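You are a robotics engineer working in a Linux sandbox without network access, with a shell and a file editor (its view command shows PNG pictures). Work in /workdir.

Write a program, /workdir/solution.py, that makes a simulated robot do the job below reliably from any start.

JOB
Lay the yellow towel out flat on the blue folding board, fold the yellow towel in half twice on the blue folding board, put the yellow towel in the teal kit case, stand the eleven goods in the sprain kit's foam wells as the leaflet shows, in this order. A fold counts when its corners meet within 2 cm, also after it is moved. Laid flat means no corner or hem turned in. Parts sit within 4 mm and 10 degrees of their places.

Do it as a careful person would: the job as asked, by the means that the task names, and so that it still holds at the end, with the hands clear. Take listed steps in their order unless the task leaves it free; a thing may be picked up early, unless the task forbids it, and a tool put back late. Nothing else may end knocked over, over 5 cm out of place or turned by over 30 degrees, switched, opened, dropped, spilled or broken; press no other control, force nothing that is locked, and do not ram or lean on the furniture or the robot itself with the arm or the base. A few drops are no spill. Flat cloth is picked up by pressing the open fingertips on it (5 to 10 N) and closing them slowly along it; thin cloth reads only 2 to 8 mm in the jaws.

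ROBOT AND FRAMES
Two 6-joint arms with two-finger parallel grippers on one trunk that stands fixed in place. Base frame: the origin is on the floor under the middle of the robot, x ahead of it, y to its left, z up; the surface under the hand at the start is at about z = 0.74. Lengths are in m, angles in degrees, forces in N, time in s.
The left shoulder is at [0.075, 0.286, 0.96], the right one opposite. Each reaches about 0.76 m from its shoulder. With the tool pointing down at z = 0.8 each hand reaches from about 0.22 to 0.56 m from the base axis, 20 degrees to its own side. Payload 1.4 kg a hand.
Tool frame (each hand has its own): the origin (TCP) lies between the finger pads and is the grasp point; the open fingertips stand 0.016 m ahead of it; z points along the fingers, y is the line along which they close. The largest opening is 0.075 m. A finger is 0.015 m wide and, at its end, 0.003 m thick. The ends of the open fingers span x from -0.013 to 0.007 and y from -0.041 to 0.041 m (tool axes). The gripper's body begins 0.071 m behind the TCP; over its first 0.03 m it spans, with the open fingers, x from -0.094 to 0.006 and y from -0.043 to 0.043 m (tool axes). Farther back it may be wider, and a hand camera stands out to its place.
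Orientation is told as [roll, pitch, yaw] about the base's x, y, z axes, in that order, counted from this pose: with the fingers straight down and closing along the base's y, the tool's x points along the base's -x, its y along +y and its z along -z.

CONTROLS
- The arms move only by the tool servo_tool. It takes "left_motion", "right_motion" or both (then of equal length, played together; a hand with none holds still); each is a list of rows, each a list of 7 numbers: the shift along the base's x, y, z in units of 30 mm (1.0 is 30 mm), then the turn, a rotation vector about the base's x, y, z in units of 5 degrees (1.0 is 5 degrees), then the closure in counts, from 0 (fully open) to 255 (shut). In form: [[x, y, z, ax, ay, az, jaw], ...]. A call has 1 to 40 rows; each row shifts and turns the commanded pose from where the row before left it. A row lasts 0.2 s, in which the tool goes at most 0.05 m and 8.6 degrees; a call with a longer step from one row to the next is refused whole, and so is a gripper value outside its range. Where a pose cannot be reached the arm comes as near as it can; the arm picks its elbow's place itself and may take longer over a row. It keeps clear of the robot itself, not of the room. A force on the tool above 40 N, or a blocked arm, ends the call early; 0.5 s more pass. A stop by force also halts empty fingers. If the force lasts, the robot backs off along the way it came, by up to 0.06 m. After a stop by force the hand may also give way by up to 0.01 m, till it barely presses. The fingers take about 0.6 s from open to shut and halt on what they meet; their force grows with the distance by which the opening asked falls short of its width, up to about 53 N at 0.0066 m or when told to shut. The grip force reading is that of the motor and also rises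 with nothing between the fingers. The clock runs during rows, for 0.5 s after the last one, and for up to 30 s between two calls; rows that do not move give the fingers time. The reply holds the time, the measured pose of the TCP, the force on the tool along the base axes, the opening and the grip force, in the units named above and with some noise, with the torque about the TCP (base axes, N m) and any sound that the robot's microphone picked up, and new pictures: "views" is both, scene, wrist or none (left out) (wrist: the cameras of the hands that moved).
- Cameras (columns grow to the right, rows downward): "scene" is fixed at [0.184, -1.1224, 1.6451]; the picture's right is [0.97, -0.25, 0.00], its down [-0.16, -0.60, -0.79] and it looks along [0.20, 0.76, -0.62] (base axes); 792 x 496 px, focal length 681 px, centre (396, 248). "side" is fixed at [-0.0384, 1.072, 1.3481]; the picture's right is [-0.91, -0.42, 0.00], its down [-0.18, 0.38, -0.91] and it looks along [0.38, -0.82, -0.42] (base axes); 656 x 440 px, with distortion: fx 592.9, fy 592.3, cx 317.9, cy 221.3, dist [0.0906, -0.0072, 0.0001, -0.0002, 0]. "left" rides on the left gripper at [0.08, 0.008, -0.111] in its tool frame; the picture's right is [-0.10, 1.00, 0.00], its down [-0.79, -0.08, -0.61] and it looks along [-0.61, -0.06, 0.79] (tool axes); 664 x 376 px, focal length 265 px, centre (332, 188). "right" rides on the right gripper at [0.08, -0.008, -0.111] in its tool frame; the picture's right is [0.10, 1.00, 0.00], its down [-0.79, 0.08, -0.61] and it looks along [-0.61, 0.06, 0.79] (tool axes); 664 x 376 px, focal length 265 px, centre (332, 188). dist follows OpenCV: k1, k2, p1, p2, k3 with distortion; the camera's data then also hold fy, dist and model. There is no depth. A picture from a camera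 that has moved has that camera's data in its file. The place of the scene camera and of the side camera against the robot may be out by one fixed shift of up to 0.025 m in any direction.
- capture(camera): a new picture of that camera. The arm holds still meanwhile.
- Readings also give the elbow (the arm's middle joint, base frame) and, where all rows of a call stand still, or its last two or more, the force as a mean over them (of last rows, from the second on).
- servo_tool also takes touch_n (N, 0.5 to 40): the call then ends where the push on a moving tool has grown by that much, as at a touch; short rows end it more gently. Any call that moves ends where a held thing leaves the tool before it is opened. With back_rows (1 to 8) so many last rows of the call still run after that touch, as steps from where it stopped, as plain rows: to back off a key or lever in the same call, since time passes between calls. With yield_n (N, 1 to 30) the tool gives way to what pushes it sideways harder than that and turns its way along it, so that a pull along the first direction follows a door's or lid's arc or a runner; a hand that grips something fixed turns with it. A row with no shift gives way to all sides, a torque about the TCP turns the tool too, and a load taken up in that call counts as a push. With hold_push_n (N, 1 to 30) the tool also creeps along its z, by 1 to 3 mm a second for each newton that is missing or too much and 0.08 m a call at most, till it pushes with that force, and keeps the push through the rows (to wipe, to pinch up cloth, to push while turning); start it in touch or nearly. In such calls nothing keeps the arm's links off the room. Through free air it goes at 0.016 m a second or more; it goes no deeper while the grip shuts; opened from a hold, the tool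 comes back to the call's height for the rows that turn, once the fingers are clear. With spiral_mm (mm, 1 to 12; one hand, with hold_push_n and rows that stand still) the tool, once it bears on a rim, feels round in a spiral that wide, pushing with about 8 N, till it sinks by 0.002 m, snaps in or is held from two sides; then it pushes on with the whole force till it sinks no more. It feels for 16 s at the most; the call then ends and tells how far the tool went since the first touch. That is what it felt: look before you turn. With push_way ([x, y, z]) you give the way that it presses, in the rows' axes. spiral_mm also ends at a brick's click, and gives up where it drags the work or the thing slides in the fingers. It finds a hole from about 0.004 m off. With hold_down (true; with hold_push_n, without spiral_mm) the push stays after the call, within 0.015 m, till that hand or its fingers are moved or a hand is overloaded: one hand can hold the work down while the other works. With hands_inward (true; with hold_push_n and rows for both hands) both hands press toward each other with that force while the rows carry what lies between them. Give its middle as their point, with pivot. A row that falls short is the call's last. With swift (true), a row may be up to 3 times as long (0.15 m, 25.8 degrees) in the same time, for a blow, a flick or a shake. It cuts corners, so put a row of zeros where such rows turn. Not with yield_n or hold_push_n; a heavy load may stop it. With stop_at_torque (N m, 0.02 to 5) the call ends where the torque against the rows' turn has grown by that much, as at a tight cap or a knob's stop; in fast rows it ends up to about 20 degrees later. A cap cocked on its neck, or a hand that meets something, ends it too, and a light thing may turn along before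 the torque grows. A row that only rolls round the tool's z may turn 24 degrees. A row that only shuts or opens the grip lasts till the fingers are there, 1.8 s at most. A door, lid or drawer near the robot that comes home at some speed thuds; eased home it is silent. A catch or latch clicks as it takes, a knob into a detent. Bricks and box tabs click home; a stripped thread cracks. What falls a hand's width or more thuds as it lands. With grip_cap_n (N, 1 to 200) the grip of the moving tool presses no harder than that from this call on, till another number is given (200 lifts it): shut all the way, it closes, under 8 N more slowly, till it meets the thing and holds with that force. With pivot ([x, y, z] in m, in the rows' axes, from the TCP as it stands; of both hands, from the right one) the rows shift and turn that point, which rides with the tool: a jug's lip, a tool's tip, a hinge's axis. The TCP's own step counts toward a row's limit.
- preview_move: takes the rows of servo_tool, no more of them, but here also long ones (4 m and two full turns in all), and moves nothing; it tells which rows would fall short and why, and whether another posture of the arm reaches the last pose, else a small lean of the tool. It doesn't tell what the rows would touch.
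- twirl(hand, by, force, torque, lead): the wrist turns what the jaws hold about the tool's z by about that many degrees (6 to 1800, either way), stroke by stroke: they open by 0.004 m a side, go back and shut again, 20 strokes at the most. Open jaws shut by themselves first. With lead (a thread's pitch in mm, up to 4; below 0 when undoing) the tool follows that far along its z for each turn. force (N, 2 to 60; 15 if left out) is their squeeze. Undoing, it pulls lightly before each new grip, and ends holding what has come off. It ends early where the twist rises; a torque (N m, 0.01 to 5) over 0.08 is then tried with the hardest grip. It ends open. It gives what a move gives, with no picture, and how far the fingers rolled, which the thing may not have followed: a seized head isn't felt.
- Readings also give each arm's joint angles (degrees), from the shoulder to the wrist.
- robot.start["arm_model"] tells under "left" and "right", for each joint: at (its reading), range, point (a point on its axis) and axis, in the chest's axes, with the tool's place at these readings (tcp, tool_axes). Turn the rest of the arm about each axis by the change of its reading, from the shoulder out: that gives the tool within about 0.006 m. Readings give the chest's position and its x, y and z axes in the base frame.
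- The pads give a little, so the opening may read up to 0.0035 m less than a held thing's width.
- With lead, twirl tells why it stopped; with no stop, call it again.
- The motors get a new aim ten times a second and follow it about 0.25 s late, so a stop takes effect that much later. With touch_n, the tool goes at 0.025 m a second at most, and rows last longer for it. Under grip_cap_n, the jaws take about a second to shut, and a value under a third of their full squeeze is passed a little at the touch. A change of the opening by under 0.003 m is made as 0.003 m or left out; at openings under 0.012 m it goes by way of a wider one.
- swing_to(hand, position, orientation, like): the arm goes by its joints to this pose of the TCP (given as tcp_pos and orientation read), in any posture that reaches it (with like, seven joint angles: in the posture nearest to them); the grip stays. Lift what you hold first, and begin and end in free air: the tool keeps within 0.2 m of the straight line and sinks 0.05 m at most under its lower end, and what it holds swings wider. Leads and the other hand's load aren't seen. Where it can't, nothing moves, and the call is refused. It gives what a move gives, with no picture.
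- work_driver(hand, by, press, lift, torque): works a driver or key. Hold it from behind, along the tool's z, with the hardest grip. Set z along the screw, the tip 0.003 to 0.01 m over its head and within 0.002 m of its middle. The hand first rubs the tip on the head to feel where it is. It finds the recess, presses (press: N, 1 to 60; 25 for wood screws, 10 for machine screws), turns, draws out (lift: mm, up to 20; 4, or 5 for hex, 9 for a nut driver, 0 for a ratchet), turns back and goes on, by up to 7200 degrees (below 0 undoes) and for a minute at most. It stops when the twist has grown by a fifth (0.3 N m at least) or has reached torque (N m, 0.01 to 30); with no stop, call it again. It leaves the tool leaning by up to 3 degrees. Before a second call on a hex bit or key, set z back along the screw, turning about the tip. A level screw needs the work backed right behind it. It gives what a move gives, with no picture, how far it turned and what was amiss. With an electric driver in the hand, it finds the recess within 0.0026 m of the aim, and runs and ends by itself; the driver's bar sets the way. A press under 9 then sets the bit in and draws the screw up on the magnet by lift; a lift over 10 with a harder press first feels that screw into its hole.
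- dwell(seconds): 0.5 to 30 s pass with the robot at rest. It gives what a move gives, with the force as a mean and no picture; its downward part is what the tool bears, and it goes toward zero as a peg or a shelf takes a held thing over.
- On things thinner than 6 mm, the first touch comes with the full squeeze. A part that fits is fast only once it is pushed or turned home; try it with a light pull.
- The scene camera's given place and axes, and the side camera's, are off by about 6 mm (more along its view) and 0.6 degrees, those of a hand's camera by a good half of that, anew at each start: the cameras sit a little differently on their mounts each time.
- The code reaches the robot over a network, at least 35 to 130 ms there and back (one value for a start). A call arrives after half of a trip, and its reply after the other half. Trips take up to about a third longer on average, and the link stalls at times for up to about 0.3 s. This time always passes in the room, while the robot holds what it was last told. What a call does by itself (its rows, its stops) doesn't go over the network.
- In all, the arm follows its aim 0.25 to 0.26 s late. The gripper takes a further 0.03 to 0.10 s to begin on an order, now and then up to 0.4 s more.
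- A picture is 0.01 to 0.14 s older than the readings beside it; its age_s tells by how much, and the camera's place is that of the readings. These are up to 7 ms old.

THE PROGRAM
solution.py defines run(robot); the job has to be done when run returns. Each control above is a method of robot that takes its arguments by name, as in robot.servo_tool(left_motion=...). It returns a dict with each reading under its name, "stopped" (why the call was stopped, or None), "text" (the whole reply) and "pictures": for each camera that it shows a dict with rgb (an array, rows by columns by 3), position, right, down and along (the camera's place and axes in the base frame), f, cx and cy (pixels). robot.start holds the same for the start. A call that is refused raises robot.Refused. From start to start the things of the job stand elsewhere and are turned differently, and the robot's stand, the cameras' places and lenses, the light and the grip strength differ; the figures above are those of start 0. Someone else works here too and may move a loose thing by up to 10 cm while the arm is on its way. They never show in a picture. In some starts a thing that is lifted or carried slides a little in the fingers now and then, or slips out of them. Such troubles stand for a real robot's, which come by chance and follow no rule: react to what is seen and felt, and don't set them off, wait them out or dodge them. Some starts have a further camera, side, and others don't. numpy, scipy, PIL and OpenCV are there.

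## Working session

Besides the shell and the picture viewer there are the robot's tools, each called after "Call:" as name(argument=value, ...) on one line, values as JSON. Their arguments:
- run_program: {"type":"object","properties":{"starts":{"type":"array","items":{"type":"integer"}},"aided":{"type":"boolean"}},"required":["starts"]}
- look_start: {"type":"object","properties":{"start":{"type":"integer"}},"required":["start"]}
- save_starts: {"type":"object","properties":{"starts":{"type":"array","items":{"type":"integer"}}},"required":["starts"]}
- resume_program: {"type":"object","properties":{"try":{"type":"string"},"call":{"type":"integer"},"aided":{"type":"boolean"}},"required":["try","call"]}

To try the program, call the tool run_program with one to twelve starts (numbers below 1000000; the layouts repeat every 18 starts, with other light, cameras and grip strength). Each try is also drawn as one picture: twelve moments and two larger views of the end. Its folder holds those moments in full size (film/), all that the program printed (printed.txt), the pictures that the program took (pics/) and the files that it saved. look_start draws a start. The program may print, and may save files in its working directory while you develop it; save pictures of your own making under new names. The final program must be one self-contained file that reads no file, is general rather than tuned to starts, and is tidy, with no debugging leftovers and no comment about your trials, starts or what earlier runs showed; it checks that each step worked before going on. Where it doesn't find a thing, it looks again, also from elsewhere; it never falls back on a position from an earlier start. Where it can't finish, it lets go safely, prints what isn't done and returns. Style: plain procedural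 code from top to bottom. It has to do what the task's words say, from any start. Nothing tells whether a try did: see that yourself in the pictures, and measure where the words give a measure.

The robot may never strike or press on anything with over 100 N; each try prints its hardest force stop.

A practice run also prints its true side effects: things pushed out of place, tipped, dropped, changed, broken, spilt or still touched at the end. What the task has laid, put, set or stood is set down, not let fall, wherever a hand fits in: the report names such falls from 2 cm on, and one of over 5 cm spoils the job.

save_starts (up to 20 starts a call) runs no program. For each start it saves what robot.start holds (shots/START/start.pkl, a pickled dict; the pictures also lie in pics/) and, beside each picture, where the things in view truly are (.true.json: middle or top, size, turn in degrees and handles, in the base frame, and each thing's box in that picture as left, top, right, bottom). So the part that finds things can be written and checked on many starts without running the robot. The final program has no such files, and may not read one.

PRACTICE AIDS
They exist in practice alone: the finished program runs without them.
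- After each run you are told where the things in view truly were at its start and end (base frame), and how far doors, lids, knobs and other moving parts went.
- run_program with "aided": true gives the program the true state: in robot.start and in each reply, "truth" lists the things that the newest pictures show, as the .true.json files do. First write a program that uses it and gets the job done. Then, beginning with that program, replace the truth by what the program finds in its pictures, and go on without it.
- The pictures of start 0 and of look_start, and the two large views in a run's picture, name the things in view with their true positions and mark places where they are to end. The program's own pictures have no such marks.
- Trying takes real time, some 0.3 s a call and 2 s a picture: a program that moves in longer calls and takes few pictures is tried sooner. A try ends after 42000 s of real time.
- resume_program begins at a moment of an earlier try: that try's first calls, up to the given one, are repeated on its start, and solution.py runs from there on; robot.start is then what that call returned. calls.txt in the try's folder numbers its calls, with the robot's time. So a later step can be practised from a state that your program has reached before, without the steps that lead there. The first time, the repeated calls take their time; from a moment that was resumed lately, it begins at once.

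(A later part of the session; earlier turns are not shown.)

```bash
cd /workdir; cat src/a_core.py src/c_move.py
```

```text
"""Flatten and fold the towel, put it in the sprain kit's case, and stand the goods in their wells.

Lengths are in metres and angles in radians. A pose is a pair (position, rotation matrix) in the base frame.
"""
from functools import cache
from types import SimpleNamespace

import cv2
import numpy as np
from scipy import ndimage
from scipy.optimize import least_squares
from scipy.spatial.transform import Rotation

DEG = np.pi / 180
UP = np.array([0.0, 0.0, 1.0])
HANDS = ("left", "right")
SIDE = {"left": 1, "right": -1}
OTHER = {"left": "right", "right": "left"}

# The arms and their hands.
SHOULDER_UP = 0.0409
SHOULDER = np.array([0.02, 0.0, 0.0])
UPPER_ARM = np.array([0.0, 0.0, 0.264])
FOREARM = np.array([0.245, 0.0, 0.06])
WRIST = np.array([0.074, 0.0, 0.0])
HAND = np.array([0.1663, 0.0, -0.044])
STRAIGHT = -np.arctan2(FOREARM[0], FOREARM[2])
TOOL_AXES = np.array([[0.0, 0.0, 1.0], [0.0, 1.0, 0.0], [-1.0, 0.0, 0.0]])
POINTING_DOWN = np.diag([-1.0, 1.0, -1.0])
FINGERTIPS = np.array([0.004, 0.0, 0.016])
OPEN = 0.075
JOINT_FRICTION = np.array([0.3, 1.7, 1.05, 1.35, 1.05, 1.15]) * DEG
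STIFFNESS = np.array([80, 80, 80, 20, 20, 20])
BEAM_MIDDLE, BEAM_HALF = np.array([0.04, 0.0, 0.82]), np.array([0.122, 0.435, 0.034])
HOME = np.array([0, 15, 0, 72, 0, 0]) * DEG

# The table, the board and the case. The case's x runs from the towel's bay to the foam.
TABLE_Z = 0.74
BOARD_HALF, BOARD_Z = np.array([0.1883, 0.2083]), 0.746
CASE_HALF, RIM_Z, FOAM_Z, FLOOR_Z = np.array([0.168, 0.110]), 0.763, 0.7575, 0.744
BAY_MIDDLE, BAY_HALF = np.array([-0.0625, 0.0]), np.array([0.102, 0.106])
WELL_PLAY = 0.001

# Half the width (and half the depth, for the box) and the height of each kind of goods.
GOODS = {
    "bandage": (0.021, 0.050),
    "jar": (0.0195, 0.041),
    "can": (0.0175, 0.090),
    "roll": (0.021, 0.025),
    "box": (0.011, 0.055),
    "vial": (0.008, 0.052),
}
BOX_HALF = np.array([0.020, 0.011])

# The leaflet's plan, in its order: which kind goes where in the case.
WELLS = [
    ("bandage", (0.135, 0.0795)), ("bandage", (0.135, 0.0265)),
    ("jar", (0.135, -0.0787)), ("can", (0.135, -0.0265)),
    ("roll", (0.076, 0.0795)), ("roll", (0.076, 0.0265)),
    ("box", (0.076, -0.0177)),
    ("vial", (0.0911, -0.0568)), ("vial", (0.0911, -0.0878)),
    ("vial", (0.0611, -0.0568)), ("vial", (0.0611, -0.0878)),
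]

S = SimpleNamespace()


class Stuck(Exception):
    """A step cannot be finished."""


class Missed(Exception):
    """A grip did not take, or did not hold."""


# ---------------------------------------------------------------------------------------------- geometry

def rotation(axis, angle):
    """Rotation matrices about the x, y or z axis."""
    i, j = (axis + 1) % 3, (axis + 2) % 3
    m = np.zeros(np.shape(angle) + (3, 3))
    m[..., axis, axis] = 1
    m[..., i, i] = m[..., j, j] = np.cos(angle)
    m[..., j, i] = np.sin(angle)
    m[..., i, j] = -m[..., j, i]
    return m


def rot_x(a):
    return rotation(0, a)


def rot_y(a):
    return rotation(1, a)


def rot_z(a):
    return rotation(2, a)


def turned(axes, v):
    return (axes @ np.asarray(v, float)[..., None])[..., 0]


def stack(*parts):
    return np.stack(np.broadcast_arrays(*parts), -1)


def combinations(*options):
    return [grid.ravel() for grid in np.meshgrid(*options, indexing="ij")]


def turn_of(vector):
    return cv2.Rodrigues(np.asarray(vector, float))[0]


def vector_of(turn):
    return Rotation.from_matrix(turn).as_rotvec()


def wrap(a, period=2 * np.pi):
    return (a + period / 2) % period - period / 2


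def norm(v):
    return np.linalg.norm(v, axis=-1)


def unit(v):
    return v / (norm(v)[..., None] + 1e-12)


def heading_of(v):
    return np.arctan2(v[..., 1], v[..., 0])


def direction(a):
    return np.stack([np.cos(a), np.sin(a)], -1)


def at_height(xy, z):
    xy = np.asarray(xy, float)[..., :2]
    return np.concatenate([xy, np.broadcast_to(z, xy.shape[:-1])[..., None]], -1)


def from_frame(frame, xy):
    """Points given in a level frame (x, y, yaw), in the base frame."""
    return np.asarray(xy)[..., :2] @ rot_z(frame[2])[:2, :2].T + frame[:2]


def to_frame(frame, xy):
    return (np.asarray(xy)[..., :2] - frame[:2]) @ rot_z(frame[2])[:2, :2]


def outside_box(xy, half):
    """Signed distance from a centred rectangle or box."""
    d = np.abs(xy) - half
    return norm(np.maximum(d, 0)) + np.minimum(d.max(-1), 0)


def attitude(heading, tilt):
    """Tool axes that close on a level line across `heading`, the fingers leaning that way by `tilt`."""
    return rot_z(heading) @ rot_y(-tilt) @ POINTING_DOWN


def blend(a, b, share):
    return a[0] + (b[0] - a[0]) * share, turn_of(vector_of(b[1] @ a[1].T) * share) @ a[1]


# -------------------------------------------------------------------------------------------- kinematics

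def arm_points(hand, q):
    """The elbow, the two wrist joints and the TCP, with the tool's axes, for one set of joint angles or many."""
    swing, pitches = rot_z(q[..., 0]), np.cumsum(q[..., 1:4], -1)
    upper, fore, wrist = (swing @ rot_y(pitches[..., i]) for i in range(3))
    tool = wrist @ rot_z(q[..., 4]) @ rot_x(q[..., 5])
    elbow = S.base[hand] + swing @ SHOULDER + upper @ UPPER_ARM
    joint = elbow + fore @ FOREARM
    centre = joint + wrist @ WRIST
    return elbow, joint, centre, centre + tool @ HAND, tool @ TOOL_AXES


def forward(hand, q):
    return arm_points(hand, q)[3:]


def inverse(hand, pose):
    """The joint angles for one pose or many; the elbow comes out straight where it is too far."""
    tool = pose[1] @ TOOL_AXES.T
    centre = pose[0] - S.base[hand] - tool @ HAND
    swing = heading_of(centre)
    m = rot_z(-swing) @ tool
    pitch, yaw = np.arctan2(-m[..., 2, 0], m[..., 0, 0]), np.arcsin(np.clip(m[..., 1, 0], -1, 1))
    roll = np.arctan2(-m[..., 1, 2], m[..., 1, 1])
    out = norm(centre[..., :2]) - SHOULDER[0] - WRIST[0] * np.cos(pitch)
    up = centre[..., 2] + WRIST[0] * np.sin(pitch)
    a, b = norm(UPPER_ARM), norm(FOREARM)
    bend = np.arccos(np.clip((out ** 2 + up ** 2 - a ** 2 - b ** 2) / (2 * a * b), -1, 1))
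    shoulder = np.arctan2(out, up) - np.arctan2(b * np.sin(bend), a + b * np.cos(bend))
    elbow = bend + STRAIGHT
    return stack(swing, shoulder, elbow, pitch - shoulder - elbow, yaw, roll)


def jacobian(hand, q):
    places = forward(hand, q + np.vstack([np.zeros(6), 1e-6 * np.eye(6)]))[0]
    return (places[1:] - places[0]).T / 1e-6


def joints_for(hand, pose):
    """The motor angles that put the real tool at a pose."""
    part = S.x[PART[hand]]
    q = inverse(hand, (pose[0] - part[SHIFT], pose[1]))
    return q - joint_errors(part, q, S.play[hand]) - S.slack[hand]


def room_of(hand, q):
    """How far the joints stay from their ends and the elbow from being stretched."""
    low, high = S.limits[hand]
    return np.minimum(np.minimum(q - low, high - q).min(-1), 0.36 * (q[..., 2] - STRAIGHT - 11 * DEG))


def tool_pose(hand):
    return real_pose(hand, S.x[PART[hand]], S.q[hand], S.play[hand], S.slack[hand])


def bearing(hand, xy):
    return heading_of(np.asarray(xy)[..., :2] - S.base[hand][:2])


def opening(hand):
    return S.reply[hand + "_gripper_width"]


def read_pose(reply, hand):
    turn = Rotation.from_euler("xyz", reply[hand + "_orientation"], degrees=True).as_matrix()
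    return np.array(reply[hand + "_tcp_pos"]), turn @ POINTING_DOWN


def take_readings(reply):
    S.reply = reply
    S.q = {hand: inverse(hand, read_pose(reply, hand)) for hand in HANDS}


def set_up(robot):
    S.__dict__.clear()
    S.robot, S.base, S.limits, S.play, S.jaw, S.aim, S.friction, S.doubt = robot, {}, {}, {}, {}, {}, {}, {}
    for hand in HANDS:
        model = robot.start["arm_model"][hand]
        S.base[hand] = np.round(robot.start["chest position"], 3) + model["point"][0] + SHOULDER_UP * UP
        ends = (np.delete(model["range"], 2, 0).T - [0, 0, 90, 0, 90, 0]) * DEG
        S.limits[hand] = np.sort(ends * [-SIDE[hand], 1, 1, 1, SIDE[hand], -SIDE[hand]], 0)
        S.play[hand], S.jaw[hand], S.aim[hand] = np.zeros(6), OPEN, read_pose(robot.start, hand)
        S.friction[hand] = JOINT_FRICTION.copy()
        S.doubt[hand] = np.eye(2) * (0.2 * JOINT_FRICTION[:, None, None]) ** 2
    take_readings(robot.start)


# ------------------------------------------------------------------------------------------------ motion
# The joints stick, so each one is aimed ahead of its goal by its friction. A small filter for each joint
# keeps track of that friction and of where the motors are aimed.

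def jaw_count(width):
    return float(np.clip(255 * (1 - width / OPEN), 0, 255))


def rows_for(hand, path, widths, push):
    """Rows that lead the motors along a path of joint angles, and how far each joint last turns one way."""
    q, friction, rows, run = S.q[hand], S.friction[hand], [], np.zeros(6)
    give = push @ jacobian(hand, q) / STIFFNESS
    play = np.clip((inverse(hand, S.aim[hand]) - q) / friction, -1, 1)
    beyond = inverse(hand, S.aim[hand]) - q - play * friction
    for goal, width in zip(path, widths):
        play = np.clip(play + (goal - q) / (0.06 * DEG), -1, 1)
        run = np.where(run * (goal - q) >= 0, run, 0) + goal - q
        beyond = np.where(goal == q, beyond, give)
        q, last, S.aim[hand] = goal, S.aim[hand], forward(hand, goal + friction * play + beyond)
        turn = vector_of(S.aim[hand][1] @ last[1].T)
        rows.append([*(S.aim[hand][0] - last[0]) / 0.03, *turn / (5 * DEG), jaw_count(width)])
    return np.array(rows), run


def learn_friction(hand, run, travel):
    aim, ways = inverse(hand, S.aim[hand]), np.sign(run)
    for j in np.flatnonzero(np.abs(run) > 0.3 * DEG):
        change = min(travel[j] / (15 * DEG), 1) + 0.05
        doubt = S.doubt[hand][j] + np.diag([1, 0.2]) * change * (0.2 * JOINT_FRICTION[j]) ** 2
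        slope = np.array([1, ways[j]])
        gain = doubt @ slope / (slope @ doubt @ slope + (0.04 * DEG + 0.07 * JOINT_FRICTION[j]) ** 2)
        surprise = aim[j] - S.q[hand][j] - ways[j] * S.friction[hand][j]
        change = np.clip(gain[1] * surprise, -0.15 * JOINT_FRICTION[j], 0.15 * JOINT_FRICTION[j])
        S.friction[hand][j] = np.clip(S.friction[hand][j] + change, 0.5 * JOINT_FRICTION[j], 1.5 * JOINT_FRICTION[j])
        S.doubt[hand][j] = doubt - np.outer(gain, slope @ doubt)
        aim[j] -= gain[0] * surprise
    S.aim[hand] = forward(hand, aim)


def split_rows(rows):
    """The same motion, with every row that is too long for one step cut into parts."""
    sizes = np.max([np.maximum(norm(r[:, :3]) / 1.6, norm(r[:, 3:6]) / 1.65) for r in rows.values()], 0)
    parts = np.maximum(np.ceil(sizes), 1).astype(int)
    return {hand: np.repeat(r / np.c_[np.tile(parts[:, None], 6), np.ones(len(r))], parts, 0)
            for hand, r in rows.items()}


def send(rows, **options):
    """Play rows for one hand or both; tells whether they ran to their end."""
    rows = split_rows(rows)
    for first in range(0, len(next(iter(rows.values()))), 40):
        motions = {hand + "_motion": r[first:first + 40].tolist() for hand, r in rows.items()}
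        take_readings(S.robot.servo_tool(**motions, **options))
        if S.reply["stopped"] or "out of reach" in S.reply["text"]:
            return False
    return True


def follow(paths, widths=None, free=True, pushes=None, **options):
    """Move one hand or both along paths of joint angles, with the openings and pushes that go with them."""
    rows, runs, before = {}, {}, S.q
    for hand, path in paths.items():
        width = np.broadcast_to((widths or {}).get(hand, S.jaw[hand]), len(path))
        rows[hand], runs[hand] = rows_for(hand, path, width, pushes[hand] if pushes else np.zeros(3))
        S.jaw[hand] = width[-1]
    done = send(rows, **options)
    for hand, run in runs.items():
        S.play[hand] = np.where(np.abs(run) > 0.3 * DEG, np.sign(run), S.play[hand])
        if not done:
            S.aim[hand] = forward(hand, S.q[hand] + (0 if S.reply["stopped"] else S.friction[hand] * S.play[hand]))
        if not done or "hold_push_n" in options:
            S.doubt[hand][:, 0, 0] += (2 * DEG) ** 2
        elif free and not pushes:
            learn_friction(hand, run, np.abs(S.q[hand] - before[hand]))
    return done


def pursue(paths, widths=None, **options):
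    """Follow paths to their ends, going on where an arm only lags, and swerving where it comes too near the robot."""
    paths = {hand: np.array(path) for hand, path in paths.items()}
    widths = {hand: np.broadcast_to((widths or {}).get(hand, S.jaw[hand]), len(path)) for hand, path in paths.items()}
    for _ in range(5):
        if follow(paths, widths, **options):
            return True
        stop = S.reply["stopped"]
        if stop and "blocked" not in stop and "left the tool" not in stop:
            break
        if any(S.jaw[hand] == 0 and opening(hand) < 0.001 for hand in paths):
            break
        reached = sum(norm(path - S.q[hand]) for hand, path in paths.items()).argmin() + (not stop)
        if not stop and all(norm(forward(hand, path[-1])[0] - forward(hand, S.q[hand])[0]) < 0.02
                            for hand, path in paths.items()):
            return True
        for hand, path in paths.items():
            paths[hand], widths[hand] = path[min(reached, len(path) - 1):], widths[hand][min(reached, len(path) - 1):]
            if "robot's body" in S.reply["text"]:
                fading = np.maximum(1 - np.arange(len(paths[hand])) / 8, 0)[:, None]
                paths[hand] = paths[hand] + fading * (np.linalg.pinv(jacobian(hand, S.q[hand])) @ [0.012, 0, 0])
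    return False


def shares_of(length, stride, ease):
    """How far along a way each row ends; the last rows get shorter when easing out."""
    last = [step for step in (0.002, 0.006, 0.015) if ease and step < stride]
    while sum(last) >= length and last:
        last.pop()
    count = int(np.ceil((length - sum(last)) / stride + 1e-9))
    return np.cumsum([(length - sum(last)) / count + 1e-9] * count + last[::-1]) / (length + 1e-9 * count)


def way_between(hand, a, b):
    """The length of a move, in which turns of the tool and of the joints count as well."""
    turns = np.abs(joints_for(hand, b) - joints_for(hand, a)) * [0.3, 0.4, 0.35, 0.3, 0.3, 0.3]
    return max(norm(b[0] - a[0]), 0.3 * norm(vector_of(b[1] @ a[1].T)), turns.max())


def paths_through(plans, stride):
    """Joint paths for one hand or both in straight lines through their poses, `stride` at most in each row."""
    now = {hand: tool_pose(hand) for hand in plans}
    paths = {hand: [] for hand in plans}
    legs = list(zip(*plans.values()))
    for poses, leg_stride in zip(legs, np.broadcast_to(stride, len(legs))):
        length = max(way_between(hand, now[hand], pose) for hand, pose in zip(plans, poses))
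        for hand, pose in zip(plans, poses):
            shares = shares_of(length, leg_stride, poses is legs[-1])
            paths[hand] += [joints_for(hand, blend(now[hand], pose, share)) for share in shares]
            now[hand] = pose
    return paths


def glide(plans, stride=0.03, widths=None, **options):
    return follow(paths_through(plans, stride), widths, **options)


def settle(poses, within):
    """Aim again for as long as the hands stand too far beside their poses."""
    for _ in range(3):
        off = {hand: [pose] for hand, pose in poses.items() if norm((pose[0] - tool_pose(hand)[0])[:2]) > within}
        if not off or not glide(off, 0.01):
            break


def swing(poses, widths=None):
    """Move one hand or both through free air, each joint evenly."""
    length = max(way_between(hand, tool_pose(hand), pose) for hand, pose in poses.items())
    shares = shares_of(length, 0.04, True)[:, None]
    return follow({hand: S.q[hand] + (joints_for(hand, pose) - S.q[hand]) * shares
                   for hand, pose in poses.items()}, widths)


def work_jaws(widths, **options):
    """Change the openings row by row while the hands stay where they are."""
    return follow({hand: [S.q[hand]] * len(widths[hand]) for hand in widths}, widths, **options)


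def bear_down(hands, force):
    """Aim the motors so that the hands press straight down on what they touch, without sliding."""
    rows = {}
    for hand in hands:
        give = -force * jacobian(hand, S.q[hand])[2] / STIFFNESS + S.friction[hand] * np.eye(6)[1]
        last, S.aim[hand] = S.aim[hand], forward(hand, S.q[hand] + give)
        step = np.r_[(S.aim[hand][0] - last[0]) / 0.03, vector_of(S.aim[hand][1] @ last[1].T) / (5 * DEG)]
        rows[hand] = np.tile(np.r_[step / 3, jaw_count(S.jaw[hand])], (3, 1))
    send(rows)


def shifted(pose, shift):
    return pose[0] + shift, pose[1]


def look(camera):
    picture = S.robot.capture(camera=camera)["pictures"][camera]
    if camera in HANDS:
        tcp, axes = read_pose(S.reply, camera)
        place, turn = S.mount[camera]
        S.mount[camera] = place + np.clip(axes.T @ (picture["position"] - tcp) - place, -7e-4, 7e-4) / 5, turn
    view = make_view(camera, picture)
    locate(view)
    if camera in HANDS:
        S.slack[camera] = view.slack[:6]
    return view


# ---------------------------------------------------------------------------------------- choosing poses

def strain_of(hand, q):
    """A cost for postures near the joints' ends or with a stretched elbow."""
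    room = room_of(hand, q)
    return np.where(room > 1.5 * DEG, np.maximum(1 - room / (14 * DEG), 0) ** 2, np.inf)


def leaning(heading, toward, tilt, roll=0.0):
    """Tool axes that close across `heading`, rolled about it, with the fingers leaning toward another heading."""
    return rot_z(toward) @ rot_y(-tilt) @ rot_z(heading - toward) @ rot_x(roll) @ POINTING_DOWN


def hand_corners(hand, width):
    """Points that bound a hand and its camera, in the tool's axes, without the fingertips."""
    finger = np.vstack([(FINGER[:8] + FINGER[4:12]) / 2, FINGER[4:]]) + [0, width / 2, 0]
    camera = S.mount[hand][0] + stack(*combinations(*[(-0.012, 0.012)] * 3))
    return np.vstack([finger, finger * [1, -1, 1], PALM, camera])


def furniture_gap(points):
    """The free distance from points down to the board or the case's rim, and ahead to the leaflet."""
    local = to_frame(S.x[CASE], points)
    over_case = (outside_box(local, CASE_HALF) < 0.008) & (outside_box(local - BAY_MIDDLE, BAY_HALF) > -0.006)
    ahead = S.x[BOARD][0] + BOARD_HALF[0] + 0.02 + 0.35 * (points[..., 2] - TABLE_Z) - points[..., 0]
    return np.minimum(points[..., 2] - np.where(over_case, RIM_Z, BOARD_Z), ahead).min(-1)


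def easiest(hand, tip, axes, cost, width, other=None):
    """The easiest of these tool axes for having the fingertips at a point; gives the pose and its cost."""
    places = np.broadcast_to(tip - axes @ FINGERTIPS, axes.shape[:-1])
    q = joints_for(hand, (places, axes))
    cost = cost + 2 * strain_of(hand, q)
    best = np.argsort(cost)[:600]
    corners = places[best, None] + hand_corners(hand, width) @ axes[best].transpose(0, 2, 1)
    if other is not None:
        gap = arm_gap(hand, q[best], other)
        cost[best] += np.where(gap > -0.04, np.minimum(gap / 0.03, 0) ** 2, np.inf)
    cost[best[(furniture_gap(corners) < 0.003) | (body_gap(hand, q[best]) < 0)]] = np.inf
    best = best[cost[best].argmin()]
    return (places[best], axes[best]), cost[best]


def pose_for_tip(hand, tip, heading, roll=0.0, tilt=10 * DEG):
    """The easiest pose with the fingertips at a point, closing about across a heading, and its cost."""
    turns, leans, tilts = combinations(np.arange(-90, 91, 10) * DEG, np.array([-25, 0, 25]) * DEG,
                                       np.arange(-45, 88, 3) * DEG)
    axes = leaning(heading + turns, bearing(hand, tip) + leans, tilts, roll)
    return easiest(hand, tip, axes, turns ** 2 + 0.3 * leans ** 2 + 0.7 * (tilts - tilt) ** 2, 0.03)


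def tip_of(hand):
    tcp, axes = tool_pose(hand)
    return tcp + axes @ FINGERTIPS


def heading_now(hand):
    return heading_of(tool_pose(hand)[1][:, 1]) - np.pi / 2


def roll_now(hand):
    return np.arcsin(tool_pose(hand)[1][2, 1])


def sight_error(camera, points):
    """About how far off points on the table come out when seen from a camera's place."""
    sight = camera - points
    steep = np.maximum(sight[..., 2] / norm(sight), 0.05)
    return np.hypot(0.0045 * norm(sight), 0.004 * np.sqrt(1 - steep ** 2)) / steep


def viewpoint(hand, points, lowest, tried=()):
    """A pose from which a hand's camera sees as many of the points as it can, closely and steeply."""
    middle = (points.min(0) + points.max(0)) / 2
    turns, tilts, distances, columns, rows = combinations(
        np.arange(-90, 91, 22.5) * DEG, np.arange(-24, 66, 8) * DEG, np.geomspace(0.17, 0.6, 9),
        [-0.6, 0, 0.6], [-0.45, -0.2])
    axes = attitude(bearing(hand, middle) + turns, tilts)
    place, turn = camera_mount(hand, S.x)
    cameras = middle - turned(axes @ turn, unit(stack(columns, rows, 1))) * distances[:, None]
    places = cameras - axes @ place
    q = joints_for(hand, (places, axes))
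    fit = np.isfinite(strain_of(hand, q)) & (np.minimum(places[:, 2], cameras[:, 2] - 0.02) > lowest)
    fit &= (body_gap(hand, q) > 0.02) & (arm_gap(hand, q, S.q[OTHER[hand]]) > 0)
    fit &= np.all([norm(places - place) > 0.04 for place in tried], 0)
    if not fit.any():
        raise Stuck("there is no place to look from")
    axes, places, cameras, q = axes[fit], places[fit], cameras[fit, None], q[fit]
    local = (points - cameras) @ axes @ turn
    uv = S.lens[hand][1] + S.lens[hand][0] * local[..., :2] / np.maximum(local[..., 2:], 1e-3)
    hidden = grow(hand_outline(hand, OPEN), 6).astype(np.float32)
    seen = in_sight(SimpleNamespace(centre=S.lens[hand][1], hidden=hidden), uv) & (uv[..., 1] > 10)
    seen &= ~behind_beam(cameras, points)
    errors = np.where(seen, np.minimum(sight_error(cameras, points), 0.009), 0.012).mean(1)
    best = (errors / 0.002 + strain_of(hand, q) + 0.15 * np.abs(q - S.q[hand]).max(1)).argmin()
    return places[best], axes[best]


def arm_balls(hand, q):
    """The centres of balls that roughly cover an arm: its forearm, its wrist, its hand and its camera."""
    elbow, joint, centre, tcp, axes = arm_points(hand, q)
    links = [elbow + (joint - elbow) * share for share in (0, 0.25, 0.5, 0.75, 1)] + [centre]
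    parts = [(-0.044, 0, -0.115), (-0.044, 0, -0.06), (-0.01, 0.04, -0.015), (-0.01, -0.04, -0.015), S.mount[hand][0]]
    return np.stack(links + [tcp + axes @ part for part in parts], -2)


def arm_gap(hand, q, other_q):
    """How much closer an arm in these postures may come to the other arm with room to spare."""
    radii = np.array([0.12, 0.12, 0.11, 0.1, 0.1, 0.1, 0.085, 0.085, 0.055, 0.055, 0.045])
    apart = norm(arm_balls(hand, q)[..., None, :] - arm_balls(OTHER[hand], other_q))
    return (apart - radii - radii[:, None]).min((-1, -2))


def body_gap(hand, q):
    """How much closer a hand in these postures may come to the robot's beam, post and shoulder."""
    centres, radii = arm_balls(hand, q)[..., 5:, :], np.array([0.06, 0.055, 0.068, 0.03, 0.03, 0.042])
    shoulder = centres - S.base[hand]
    shoulder[..., 2] = np.maximum(shoulder[..., 2] - 0.05, 0)
    gaps = [outside_box(centres - BEAM_MIDDLE, BEAM_HALF), norm(centres[..., :2]) - 0.05, norm(shoulder) - 0.056]
    return (np.min(gaps, 0) - radii).min(-1)


def rest_pose(hand):
    heading = 40 * DEG * SIDE[hand]
    return at_height(S.base[hand][:2] + 0.27 * direction(heading), 1.02), attitude(heading, 10 * DEG)


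def travel(hand, pose, width=None):
    """Go to a pose through free air, first rising if the hand is low; tells whether it got there."""
    if tool_pose(hand)[0][2] < BOARD_Z + 0.08:
        glide({hand: [shifted(tool_pose(hand), (BOARD_Z + 0.11 - tool_pose(hand)[0][2]) * UP)]})
    return swing({hand: pose}, None if width is None else {hand: width})


def park(hand):
    """Take a hand out of the way, moving the other one first if that hinders it."""
    if norm(tool_pose(hand)[0] - rest_pose(hand)[0]) > 0.03 and not travel(hand, rest_pose(hand), OPEN):
        for each in (OTHER[hand], hand):
            travel(each, rest_pose(each), OPEN)


def look_at(hand, points, lowest, tried):
    """A picture of some points from a place that has not been tried yet."""
    pose = viewpoint(hand, points, lowest, tried)
    tried.append(pose[0])
    travel(hand, pose, 0 if S.held else OPEN)
    return look(hand)


def patch(middle, half):
    return level_grid(middle, half, np.min(half) / 3).reshape(-1, 2)


def find_case(hand):
    """Make sure of the case's place with a hand's camera."""
    tried = []
    for _ in range(4):
        view = look_at(hand, at_height(from_frame(S.x[CASE], patch((0, 0), CASE_HALF + 0.02)), RIM_Z), 0.93, tried)
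        if not view.case_seen:
            views = [view, look("scene")]
            S.x[CASE] = rough_place(views, CASE_HALF, FOAM_Z, "teal", S.x[CASE][2] + np.arange(-60, 61, 5) * DEG)
            S.cov[CASE, CASE] += np.diag([0.02, 0.02, 0.1]) ** 2
            locate(view)
        if view.case_seen:
            return view
    raise Stuck("the case is not to be found")
```

```bash
cd /workdir; cat src/e_towel.py
```

```text
# ------------------------------------------------------------------------------------ handling the towel

BESIDE, PINCHED, TOWEL_TIME = 0.017, 0.031, 1800


def cloth_grip(hand, point, inward, width, depth, layers, turns=(-10, 10), heading=None, other=None):
    """How to pinch the cloth at some depth within a point; the outer finger dips beside an edge of so many layers."""
    dip = np.arcsin(0.0022 * (layers + 1) / width) if layers else 0.0
    turns, sides, tilts = combinations(np.linspace(*turns, 9) * DEG, [1, -1], np.arange(-40, 60, 2.5) * DEG)
    headings = inward + turns + sides * np.pi / 2
    axes = rot_z(headings) @ rot_x(-sides * dip) @ attitude(0, tilts)
    middles = at_height(point + depth * direction(inward + turns), BOARD_Z + 0.003 * max(layers, 1))
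    cost = 2 * turns ** 2 + (tilts - 8 * DEG) ** 2 + (0 if heading is None else 0.2 * wrap(headings - heading) ** 2)
    pose, cost = easiest(hand, middles, axes, cost, width, S.q[OTHER[hand]] if other is None else other)
    inner = np.sign(pose[1][:2, 1] @ direction(inward))
    return SimpleNamespace(pose=pose, cost=cost, width=width, pin=FINGERTIPS + [0, inner * width / 2, 0],
                           inward=at_height(inner * pose[1][:2, 1], 0.0))


def corner_grips(choices):
    """How to pinch corners, each chosen with one of its two hems and a heading for the hand."""
    grips = {}
    for hand in sorted(choices, reverse=True):
        corner, hem, heading = choices[hand]
        other = OTHER[hand]
        if other in choices:
            posture = joints_for(other, grips[other].pose if grips else rest_pose(other))
        else:
            posture = S.q[other]
        inward = heading_of(corner.hems[hem]) + (np.pi / 2, -np.pi / 2)[hem]
        grips[hand] = cloth_grip(hand, corner.point + BESIDE * corner.hems[hem], inward, 0.039, 0.0125, 1,
                                 ((-45, 10), (-10, 45))[hem], heading, posture)
        grips[hand].corner = corner.point
    return grips


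def cost_of(grips):
    return sum(grip.cost for grip in grips.values())


def holds_cloth(hand):
    return 0.001 < opening(hand) < 0.04


def hover(grips):
    for hand in sorted(grips):
        if not np.isfinite(cost_of(grips)) or not travel(hand, shifted(grips[hand].pose, 0.075 * UP), grips[hand].width):
            raise Missed("the cloth is out of reach")


def press_and_close(grips):
    """Press the open fingertips on the cloth and close them slowly; notes in each grip where it took hold."""
    glide({hand: [shifted(grip.pose, 0.035 * UP), shifted(grip.pose, 0.001 * UP)] for hand, grip in grips.items()},
          [0.025, 0.015], {hand: grip.width for hand, grip in grips.items()}, free=False)
    if "out of reach" in S.reply["text"]:
        raise Missed("the cloth is out of reach")
    bear_down(grips, 6)
    for hand, grip in grips.items():
        grip.spot = (tool_pose(hand)[0] + tool_pose(hand)[1] @ grip.pin)[:2]
    rows = int(max(grip.width for grip in grips.values()) / 0.0048)
    if not work_jaws({hand: np.linspace(opening(hand), 0, rows) for hand in grips}, hold_push_n=7, push_way=[0, 0, -1]):
        work_jaws({hand: np.zeros(2) for hand in grips}, free=False)
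    for hand, grip in grips.items():
        grip.shut, grip.tip, grip.heading, grip.roll = tool_pose(hand), tip_of(hand), heading_now(hand), roll_now(hand)


def pinch(grips):
    """Take hold of the cloth and lift it a little; a hand that closes on nothing tries again farther in."""
    if not np.isfinite(cost_of(grips)):
        raise Missed("the cloth is out of reach")
    empty = grips
    for _ in range(3):
        press_and_close(empty)
        empty = {hand: grip for hand, grip in empty.items() if not holds_cloth(hand)}
        for grip in empty.values():
            grip.pose = shifted(grip.pose, 0.007 * grip.inward)
        if not empty:
            break
    else:
        raise Missed("the fingers closed on nothing")
    lifts = {}
    for hand, grip in grips.items():
        slack = 0.004 * unit(tip_of(OTHER[hand]) - tip_of(hand)) * (S.jaw[OTHER[hand]] == 0)
        lifts[hand] = [shifted(grip.shut, slack + at_height(0.6 * (grip.spot - grip.tip[:2]), 0.035))]
    carry_cloth(lifts, 0.015)


def carry_cloth(plans, stride):
    """Move the hands through their poses, making sure that they keep hold of the cloth."""
    done = pursue(paths_through(plans, stride))
    if not all(holds_cloth(hand) for hand in plans):
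        raise Missed("the towel slipped")
    if not done:
        raise Missed("the arm was stopped")


def pinch_corners(choices):
    """Pinch corners after a close look at them; gives the grips."""
    hover(corner_grips(choices))
    seen = {hand: look_again(hand, choice[0]) for hand, choice in choices.items()}
    if any(seen[hand] is None and choices[hand][0].clean for hand in choices):
        raise Missed("the corner is not where it was")
    for hand, (corner, *_) in choices.items():
        if seen[hand]:
            corner.point, corner.hems = seen[hand].point, (seen[hand] if seen[hand].clean else corner).hems
    grips = corner_grips(choices)
    pinch(grips)
    return grips


def lead(ways, stride=0.03):
    """Lead the fingertips of one hand or both, with the cloth, through stops; gives their last poses."""
    plans = {}
    for hand, stops in ways.items():
        plans[hand], costs = zip(*[pose_for_tip(hand, *stop) for stop in stops])
        if not np.isfinite(costs).all():
            raise Missed("the towel's way is out of reach")
    carry_cloth(plans, stride)
    return {hand: poses[-1] for hand, poses in plans.items()}


def let_go(hands, sweep=(0, 0)):
    """Open the fingers and draw them off the cloth, sweeping its hem outward."""
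    away = at_height(sweep, 0.0)
    start = {hand: (tool_pose(hand), min(max(opening(hand), 0.004), 0.03)) for hand in hands}
    steps = np.array([(0, 0, 0.008), (0.05, 0.001, 0.016), (0.12, 0.002, 0.024), (0.2, 0.004, 0.032),
                      (0.3, 0.006, 0.04), (0.5, 0.006, 0.04), (0.75, 0.007, 0.04), (0.95, 0.012, 0.04),
                      (1, 0.028, 0.04), (0.9, 0.05, 0.04), (0.7, 0.075, 0.04), (0.6, 0.09, 0.04)])
    pursue({hand: [joints_for(hand, shifted(pose, share * away + z * UP)) for share, z, _ in steps]
            for hand, (pose, _) in start.items()}, {hand: width + steps[:, 2] for hand, (_, width) in start.items()})


def give_up_grips():
    """Set down on the board whatever the hands still hold of the towel."""
    tips = {hand: tip_of(hand) for hand in HANDS if S.jaw[hand] == 0 and holds_cloth(hand)}
    if not tips:
        return
    middle, plans = np.mean(list(tips.values()), 0), {}
    room = BOARD_HALF - (0.1 if middle[2] > BOARD_Z + 0.06 else 0.02)
    shift = np.clip(middle[:2], S.x[BOARD][:2] - room, S.x[BOARD][:2] + room) - middle[:2]
    for hand, tip in tips.items():
        stops = [pose_for_tip(hand, at_height(tip[:2] + shift, z), heading_now(hand)) for z in (tip[2], BOARD_Z + 0.025)]
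        plans[hand] = [pose if np.isfinite(cost) else tool_pose(hand) for pose, cost in stops]
    glide(plans, 0.025)
    let_go(tips)


def lay_out(ends, headings, way, length, drag, low=0.022, tilt=10 * DEG):
    """Let the cloth hang from the hands, then draw it along `way` over the board till they are at their ends."""
    ways = {}
    for hand, end in ends.items():
        stops = [(length + drag - 0.04, length + 0.03), (length + drag, length + 0.03),
                 (length + drag - 0.025, length), (0.045, low + 0.025), (0, low)]
        ways[hand] = [(at_height(end - back * direction(way), BOARD_Z + z), headings[hand], 0,
                       tilt if hand == "right" else 10 * DEG) for back, z in stops]
        first = 0.75 * tip_of(hand) + 0.25 * ways[hand][0][0]
        ways[hand].insert(0, (at_height(first, BOARD_Z + 0.55 * length), heading_now(hand)))
    return lead(ways, [0.03, 0.035, 0.015, 0.015, 0.025, 0.02])


# --------------------------------------------------------------------------------- laying the towel flat

def on_board(points, margin):
    return outside_box(to_frame(S.x[BOARD], points), BOARD_HALF).max() < margin


def near_right(depth):
    """Where the near right corner of a towel of this depth lies best for both arms."""
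    near, right = S.x[BOARD][:2] - BOARD_HALF
    return np.array([np.clip(0.266, near + 0.018, near + 2 * BOARD_HALF[0] - depth - 0.006), right + 0.02])


def lay_sheet(span, hem, headings):
    """Lay the towel, held beside the ends of a hem this long, from the near side of the board to the far side."""
    depth = TOWEL_SIDES[int(hem < TOWEL_SIDES.mean() - 0.004)]
    end = near_right(depth) + [depth - PINCHED, (TOWEL_SIDES.sum() - depth - span) / 2 + 0.01]
    settle(lay_out({"right": end, "left": end + [0, span - 0.006]}, headings, 0, depth - PINCHED, 0.04), 0.004)
    let_go(HANDS, (0.03, 0))


def pick_up(shape):
    """Pinch the towel with the left hand: a little way along a hem from a corner, or at the very end of a bundle."""
    middle, S.picks = shape.outline.mean(0), S.picks + 1
    away = shape.outline - middle
    scores = norm(away) + 0.02 * unit(away) @ direction(2.4 * S.picks) - 0.4 * S.bundled * away[:, 1]
    start = outermost(shape, scores)
    inset, layers, turn = (0.012, 1, 30) if S.bundled else (0.028, 0, 80)
    spots = [point + inset * unit(middle - point) for point in [start.point, *shape.outline[np.argsort(-scores)[::10]]]]
    if start.clean and not S.bundled:
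        spots[:0] = [start.point + 0.07 * start.hems[i] + 0.024 * start.hems[1 - i] for i in np.roll((0, 1), S.picks)]
    S.bundled = False
    for spot in spots + [middle]:
        local = to_frame(S.x[CASE], spot)
        if outside_box(local, CASE_HALF) > 0.035 or outside_box(local - BAY_MIDDLE, BAY_HALF) < -0.035:
            grips = {"left": cloth_grip("left", spot, heading_of(middle - spot), 0.037, 0, layers, (-turn, turn), 0)}
            if np.isfinite(cost_of(grips)):
                hover(grips)
                seen = towel_shape(shape.views + [look("left")])
                if seen is None or seen.spread < 0.75 * shape.spread:
                    raise Missed("the towel has been moved")
                return pinch(grips)
    raise Missed("the towel is out of reach")


def draw_tail():
    """Draw the towel out over the board with the left hand so that a corner trails; gives a choice for pinching that."""
    line, length, height = near_right(0.2) + [0.085, 0.035], 0.335, 0.385
    for _ in range(2):
        park("right")
        lay_out({"left": line + [0, length]}, {"left": 0}, np.pi / 2, height, 0.06)
        held = tip_of("left")[:2]
        shape = survey_towel("right", patch(line + [0, 0.04], 0.1), wanted=lambda points: points[:, 1] < line[1] + 0.14)
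        tail = outermost(shape, norm(shape.outline - held))
        length = norm(tail.point - held) - 0.015
        height, S.bundled = length + 0.035, length < 0.235
        if S.bundled:
            raise Missed("the towel hangs too short")
        choice = min(({"right": (tail, hem, None)} for hem in (0, 1)), key=lambda each: cost_of(corner_grips(each)))
        if cost_of(corner_grips(choice)) < 3:
            break
    return choice


def unfurl(shape):
    """Get from a heap to two neighbouring corners: the one that trails, and the one that hangs lowest beside it."""
    pick_up(shape)
    span = norm(pinch_corners(draw_tail())["right"].spot - tip_of("left")[:2])
    end = near_right(0.2) + [0.02, 0.025]
    lay_out({"right": end, "left": end + [0, span - 0.004]}, {"right": 30 * DEG, "left": 0}, np.pi, 0.22, 0.05,
            0.016, 35 * DEG)
    let_go(["left"])
    shape = survey_towel("left", patch(end + [0.17, span / 2], 0.12), wanted=lambda points: points[:, 0] > end[0] + 0.1)
    apex = outermost(shape, shape.outline[:, 0])
    grip = pinch_corners({"left": (apex, 1, heading_of(apex.hems[1]) + np.pi)})["left"]
    span = np.clip(norm(grip.spot - tip_of("right")[:2]), *TOWEL_SIDES - 0.05)
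    lay_sheet(span, span + 0.035, {"right": 10 * DEG, "left": 90 * DEG})


def hems_of(shape):
    """The pairs of corners with a hem between them, and their flaws; of a well spread towel also the rough sides."""
    corners = [corner for corner in corners_of(shape) if corner.clean]
    hems = [(a, b, 0) for a, b in zip(corners, corners[1:] + corners[:1])
            if TOWEL_SIDES[0] - 0.035 < norm(a.point - b.point) < TOWEL_SIDES[1] + 0.012 and bulge(shape, a, b) < 0.025]
    for i in range(4 * int(shape.spread > 0.7)):
        ends = [four_corners(shape)[j] for j in (i - 1, i)]
        side, flaws = ends[1].point - ends[0].point, bulge(shape, *ends) / 0.02 + sum(not end.clean for end in ends)
        for end, along, hem in zip(ends, (unit(side), -unit(side)), (0, 1)):
            if not end.clean:
                end.point = end.point + along * np.clip(0.6 * (norm(side) - 0.23), 0, 0.035)
                end.hems[hem] = along
        if 0.19 < norm(side) < TOWEL_SIDES[1] + 0.02 and flaws < 4:
            hems.append((*ends, 2 + flaws))
    return hems


def best_hem(shape):
    """The hem that the hands can best take, as a choice of corner for each hand."""
    best, choice = np.inf, None
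    for a, b, flaws in hems_of(shape):
        for pair in ({"left": (a, 0), "right": (b, 1)}, {"left": (b, 1), "right": (a, 0)}):
            way = heading_of(pair["left"][0].point - pair["right"][0].point)
            if abs(wrap(way - np.pi / 2)) < 105 * DEG:
                pair = {hand: (*pair[hand], way) for hand in HANDS}
                cost = cost_of(corner_grips(pair)) + wrap(way - np.pi / 2) ** 2 + flaws
                if cost < best:
                    best, choice = cost, pair
    return choice


def spread_out(shape):
    """Bring the towel nearer to lying flat: lay it anew by one of its hems if one shows, else unfurl it."""
    choice = best_hem(shape) if shape.spread > 0.6 and S.relaid < 4 else None
    S.relaid = S.relaid + 1 if choice else 0
    if choice:
        left, right = map(pinch_corners(choice).get, HANDS)
        lay_sheet(norm(left.spot - right.spot), norm(left.corner - right.corner), dict.fromkeys(HANDS, np.pi / 2))
    else:
        unfurl(shape)
    return patch(near_right(0.285) + 0.14, 0.15)


def near_corners(corners):
    way = heading_of(corners[3].point - corners[0].point)
    return {"right": (corners[0], 1, way), "left": (corners[3], 0, way)}


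def ready_to_fold(shape):
    """Whether the towel lies flat, on the board, and where the hands can fold it."""
    corners = four_corners(shape)
    points = np.array([corner.point for corner in corners])
    far_end = at_height(points[1] + [-PINCHED, BESIDE], BOARD_Z + 0.014)
    return (lies_flat(shape) and on_board(points, 0.007) and abs(heading_of(points[1] - points[0])) < 20 * DEG
            and cost_of(corner_grips(near_corners(corners))) < 3 and pose_for_tip("right", far_end, np.pi / 2)[1] < 2)


# ------------------------------------------------------------------------------------- folding the towel

def flip(grips, goals, layers, stagger):
    """Carry the pinched corners over in a bow and lay them on their goals, `stagger` to the left of them."""
    way = heading_of(sum(goals[hand].point - grip.corner for hand, grip in grips.items()))
    low = 0.004 + 0.009 * layers
    for shares, heights in (((0.15, 0.32, 0.52), (0.55, 0.85, 1)), ((0.7, 0.87, 0.97), (0.88, 0.58, 0.3))):
        starts = {hand: grip.spot for hand, grip in grips.items()}
        ends = {hand: from_frame(np.r_[goals[hand].point, way],
                                 to_frame(np.r_[grip.corner, way], grip.spot) * [-1, 1] + [0, stagger])
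                for hand, grip in grips.items()}
        if len(grips) == 2:
            excess = max(norm(ends["left"] - ends["right"]) - norm(starts["left"] - starts["right"]), -0.003) + 0.003
            for hand in HANDS:
                starts[hand] = starts[hand] - SIDE[hand] * 0.004 * direction(way + np.pi / 2)
                ends[hand] = ends[hand] - SIDE[hand] * excess / 2 * direction(way + np.pi / 2)
        high = np.mean([norm(ends[hand] - starts[hand]) for hand in grips]) / 2 + 0.007 * layers - 0.009
        turns = {hand: 2 * wrap(way - np.pi / 2 - grip.heading, np.pi) for hand, grip in grips.items()}
        poses = lead({hand: [(at_height(starts[hand] + share * (ends[hand] - starts[hand]), BOARD_Z + height * high),
                              grip.heading + share * np.clip(turns[hand], -0.4, 0.4))
                             for share, height in zip(shares, heights)] for hand, grip in grips.items()}, 0.02)
        if shares[-1] < 0.9:
            for hand in grips:
                seen = look_again(hand, goals[hand], layers, 0.035) or goals[hand]
                shift = to_frame(np.r_[goals[hand].point, way], seen.point) * [1, hand == "left"]
                goals[hand].point = from_frame(np.r_[goals[hand].point, way], shift * (0.5 if norm(shift) < 0.007 else 1))
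    poses = {hand: (at_height(ends[hand], BOARD_Z + low) - axes @ FINGERTIPS, axes) for hand, (_, axes) in poses.items()}
    carry_cloth({hand: [pose] for hand, pose in poses.items()}, 0.01)
    settle(poses, 0.0025)
    let_go(grips, (0.035 * layers - 0.005) * direction(way))


def first_fold(shape):
    """Fold the near hem onto the far one, with a hand beside each corner."""
    corners = four_corners(shape)
    sides = sides_of(corners)
    S.size = TOWEL_SIDES if sides[0] + sides[2] < sides[1] + sides[3] else TOWEL_SIDES[::-1]
    flip(pinch_corners(near_corners(corners)), {"right": corners[1], "left": corners[2]}, 1, 0.009)
    return patch(shape.outline.mean(0) + [0.07, 0], (0.08, 0.16))


def pinch_side(shape, side, beside, layers, width):
    """Pinch all layers on the left or the right side, some way from the far corner; gives the corners and the grip."""
    for close_look in (True, False):
        corners = four_corners(shape)
        far, near = (corners[i].point for i in ((2, 3) if side > 0 else (1, 0)))
        grip = cloth_grip("left", far + beside * unit(near - far), heading_of(near - far) + side * np.pi / 2,
                          width, width / 2 - 0.003, layers)
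        if close_look:
            hover({"left": grip})
            before, shape = shape, towel_shape(shape.views + [look("left")], layers)
            if shape is None or shape.spread < 0.8 * before.spread:
                raise Missed("the towel has been moved")
    grip.corner = far
    pinch({"left": grip})
    if opening("left") < 0.0029 * layers:
        carry_cloth({"left": [shifted(grip.shut, at_height(grip.spot - grip.tip[:2], 0.008))]}, 0.015)
        let_go(["left"], -0.06 * grip.inward)
        raise Missed("the fingers did not take all layers")
    return corners, grip


def second_fold(shape):
    """Fold the strip's right end onto its left end."""
    corners, grip = pinch_side(shape, -1, 0.055, 2, 0.055)
    flip({"left": grip}, {"left": corners[2]}, 2, 0)
    return patch(shape.outline.mean(0) + [0, 0.07], 0.085)


def put_in_case(shape):
    """Carry the folded towel by its hems, near its four corners, and lay it in the case's bay."""
    find_case("right")
    park("right")
    corners, grip = pinch_side(shape, 1, 0.035, 4, 0.058)
    depth, length = sides_of(corners).reshape(2, 2).mean(0)
    hang = length - 0.02
    first = np.r_[corners[2].point, heading_of(corners[2].point - corners[3].point)]

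    def lead_in(frame, stops, stride):
        lead({"left": [(at_height(from_frame(frame, to_frame(first, grip.tip) - [0, right]), BOARD_Z + z),
                        grip.heading + frame[2] - first[2], share * grip.roll) for right, z, share in stops]}, stride)

    def bay():
        return np.r_[from_frame(S.x[CASE], BAY_MIDDLE + [depth / 2, length / 2 + 0.005]), S.x[CASE][2]]

    lead_in(first, [(0.3 * hang, 0.7 * hang, 0.5), (0.7 * hang, hang + 0.01, 0), (0.8 * hang, hang + 0.05, 0)], 0.02)
    lead_in(bay(), [(hang + 0.015, hang + 0.05, 0)], 0.025)
    look("scene")
    lead_in(bay(), [(hang + 0.015, hang + 0.015, 0), (hang - 0.025, hang - 0.02, 0), (0.3 * hang, 0.5 * hang, 0.5),
                    (0.01, 0.04, 1), (0, 0.016, 1)], 0.015)
    let_go(["left"], 0.025 * direction(S.x[CASE][2] + np.pi / 2))
    return patch(from_frame(S.x[CASE], BAY_MIDDLE), 0.1)


def has_reached(stage, shape):
    """Whether the towel lies flat (0), folded once (1), folded twice (2), or so folded in the case (3)."""
    if stage < 1:
        return stage < 0 or ready_to_fold(shape)
    if stage < 3:
        return folded_as(shape, S.size / [2, stage], 0.022) and on_board(shape.outline, 0.015)
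    in_bay = outside_box(to_frame(S.x[CASE], shape.outline) - BAY_MIDDLE, BAY_HALF).max() < 0.003
    return folded_as(shape, S.size / 2, 0.022) and in_bay


def pack_towel():
    """Look at the towel and take the next step with it, starting over where a step has gone wrong."""
    S.picks, S.relaid, S.bundled = 0, 0, False
    stages, layers, points, begun = [-1], 1, patch(near_right(0.285) + 0.14, 0.15), S.reply["clock"]
    while S.reply["clock"] - begun < TOWEL_TIME:
        park("right")
        shape = survey_towel("left", points, layers)
        hoped = [stages[-1] + 1] + [stages[-1]] * (len(set(stages[-3:])) > 1) + [-1]
        stage = next(each for each in hoped if has_reached(each, shape))
        if stage == 3:
            return
        stages.append(stage)
        try:
            points = (spread_out, first_fold, second_fold, put_in_case)[stage + 1](shape)
            layers = (1, 2, 4, 4)[stage + 1]
        except Missed:
            give_up_grips()
            points, layers = patch(shape.outline.mean(0), 0.14), (1, 1, 2, 4)[stage + 1]
    raise Stuck("the towel does not come to lie neatly")
```

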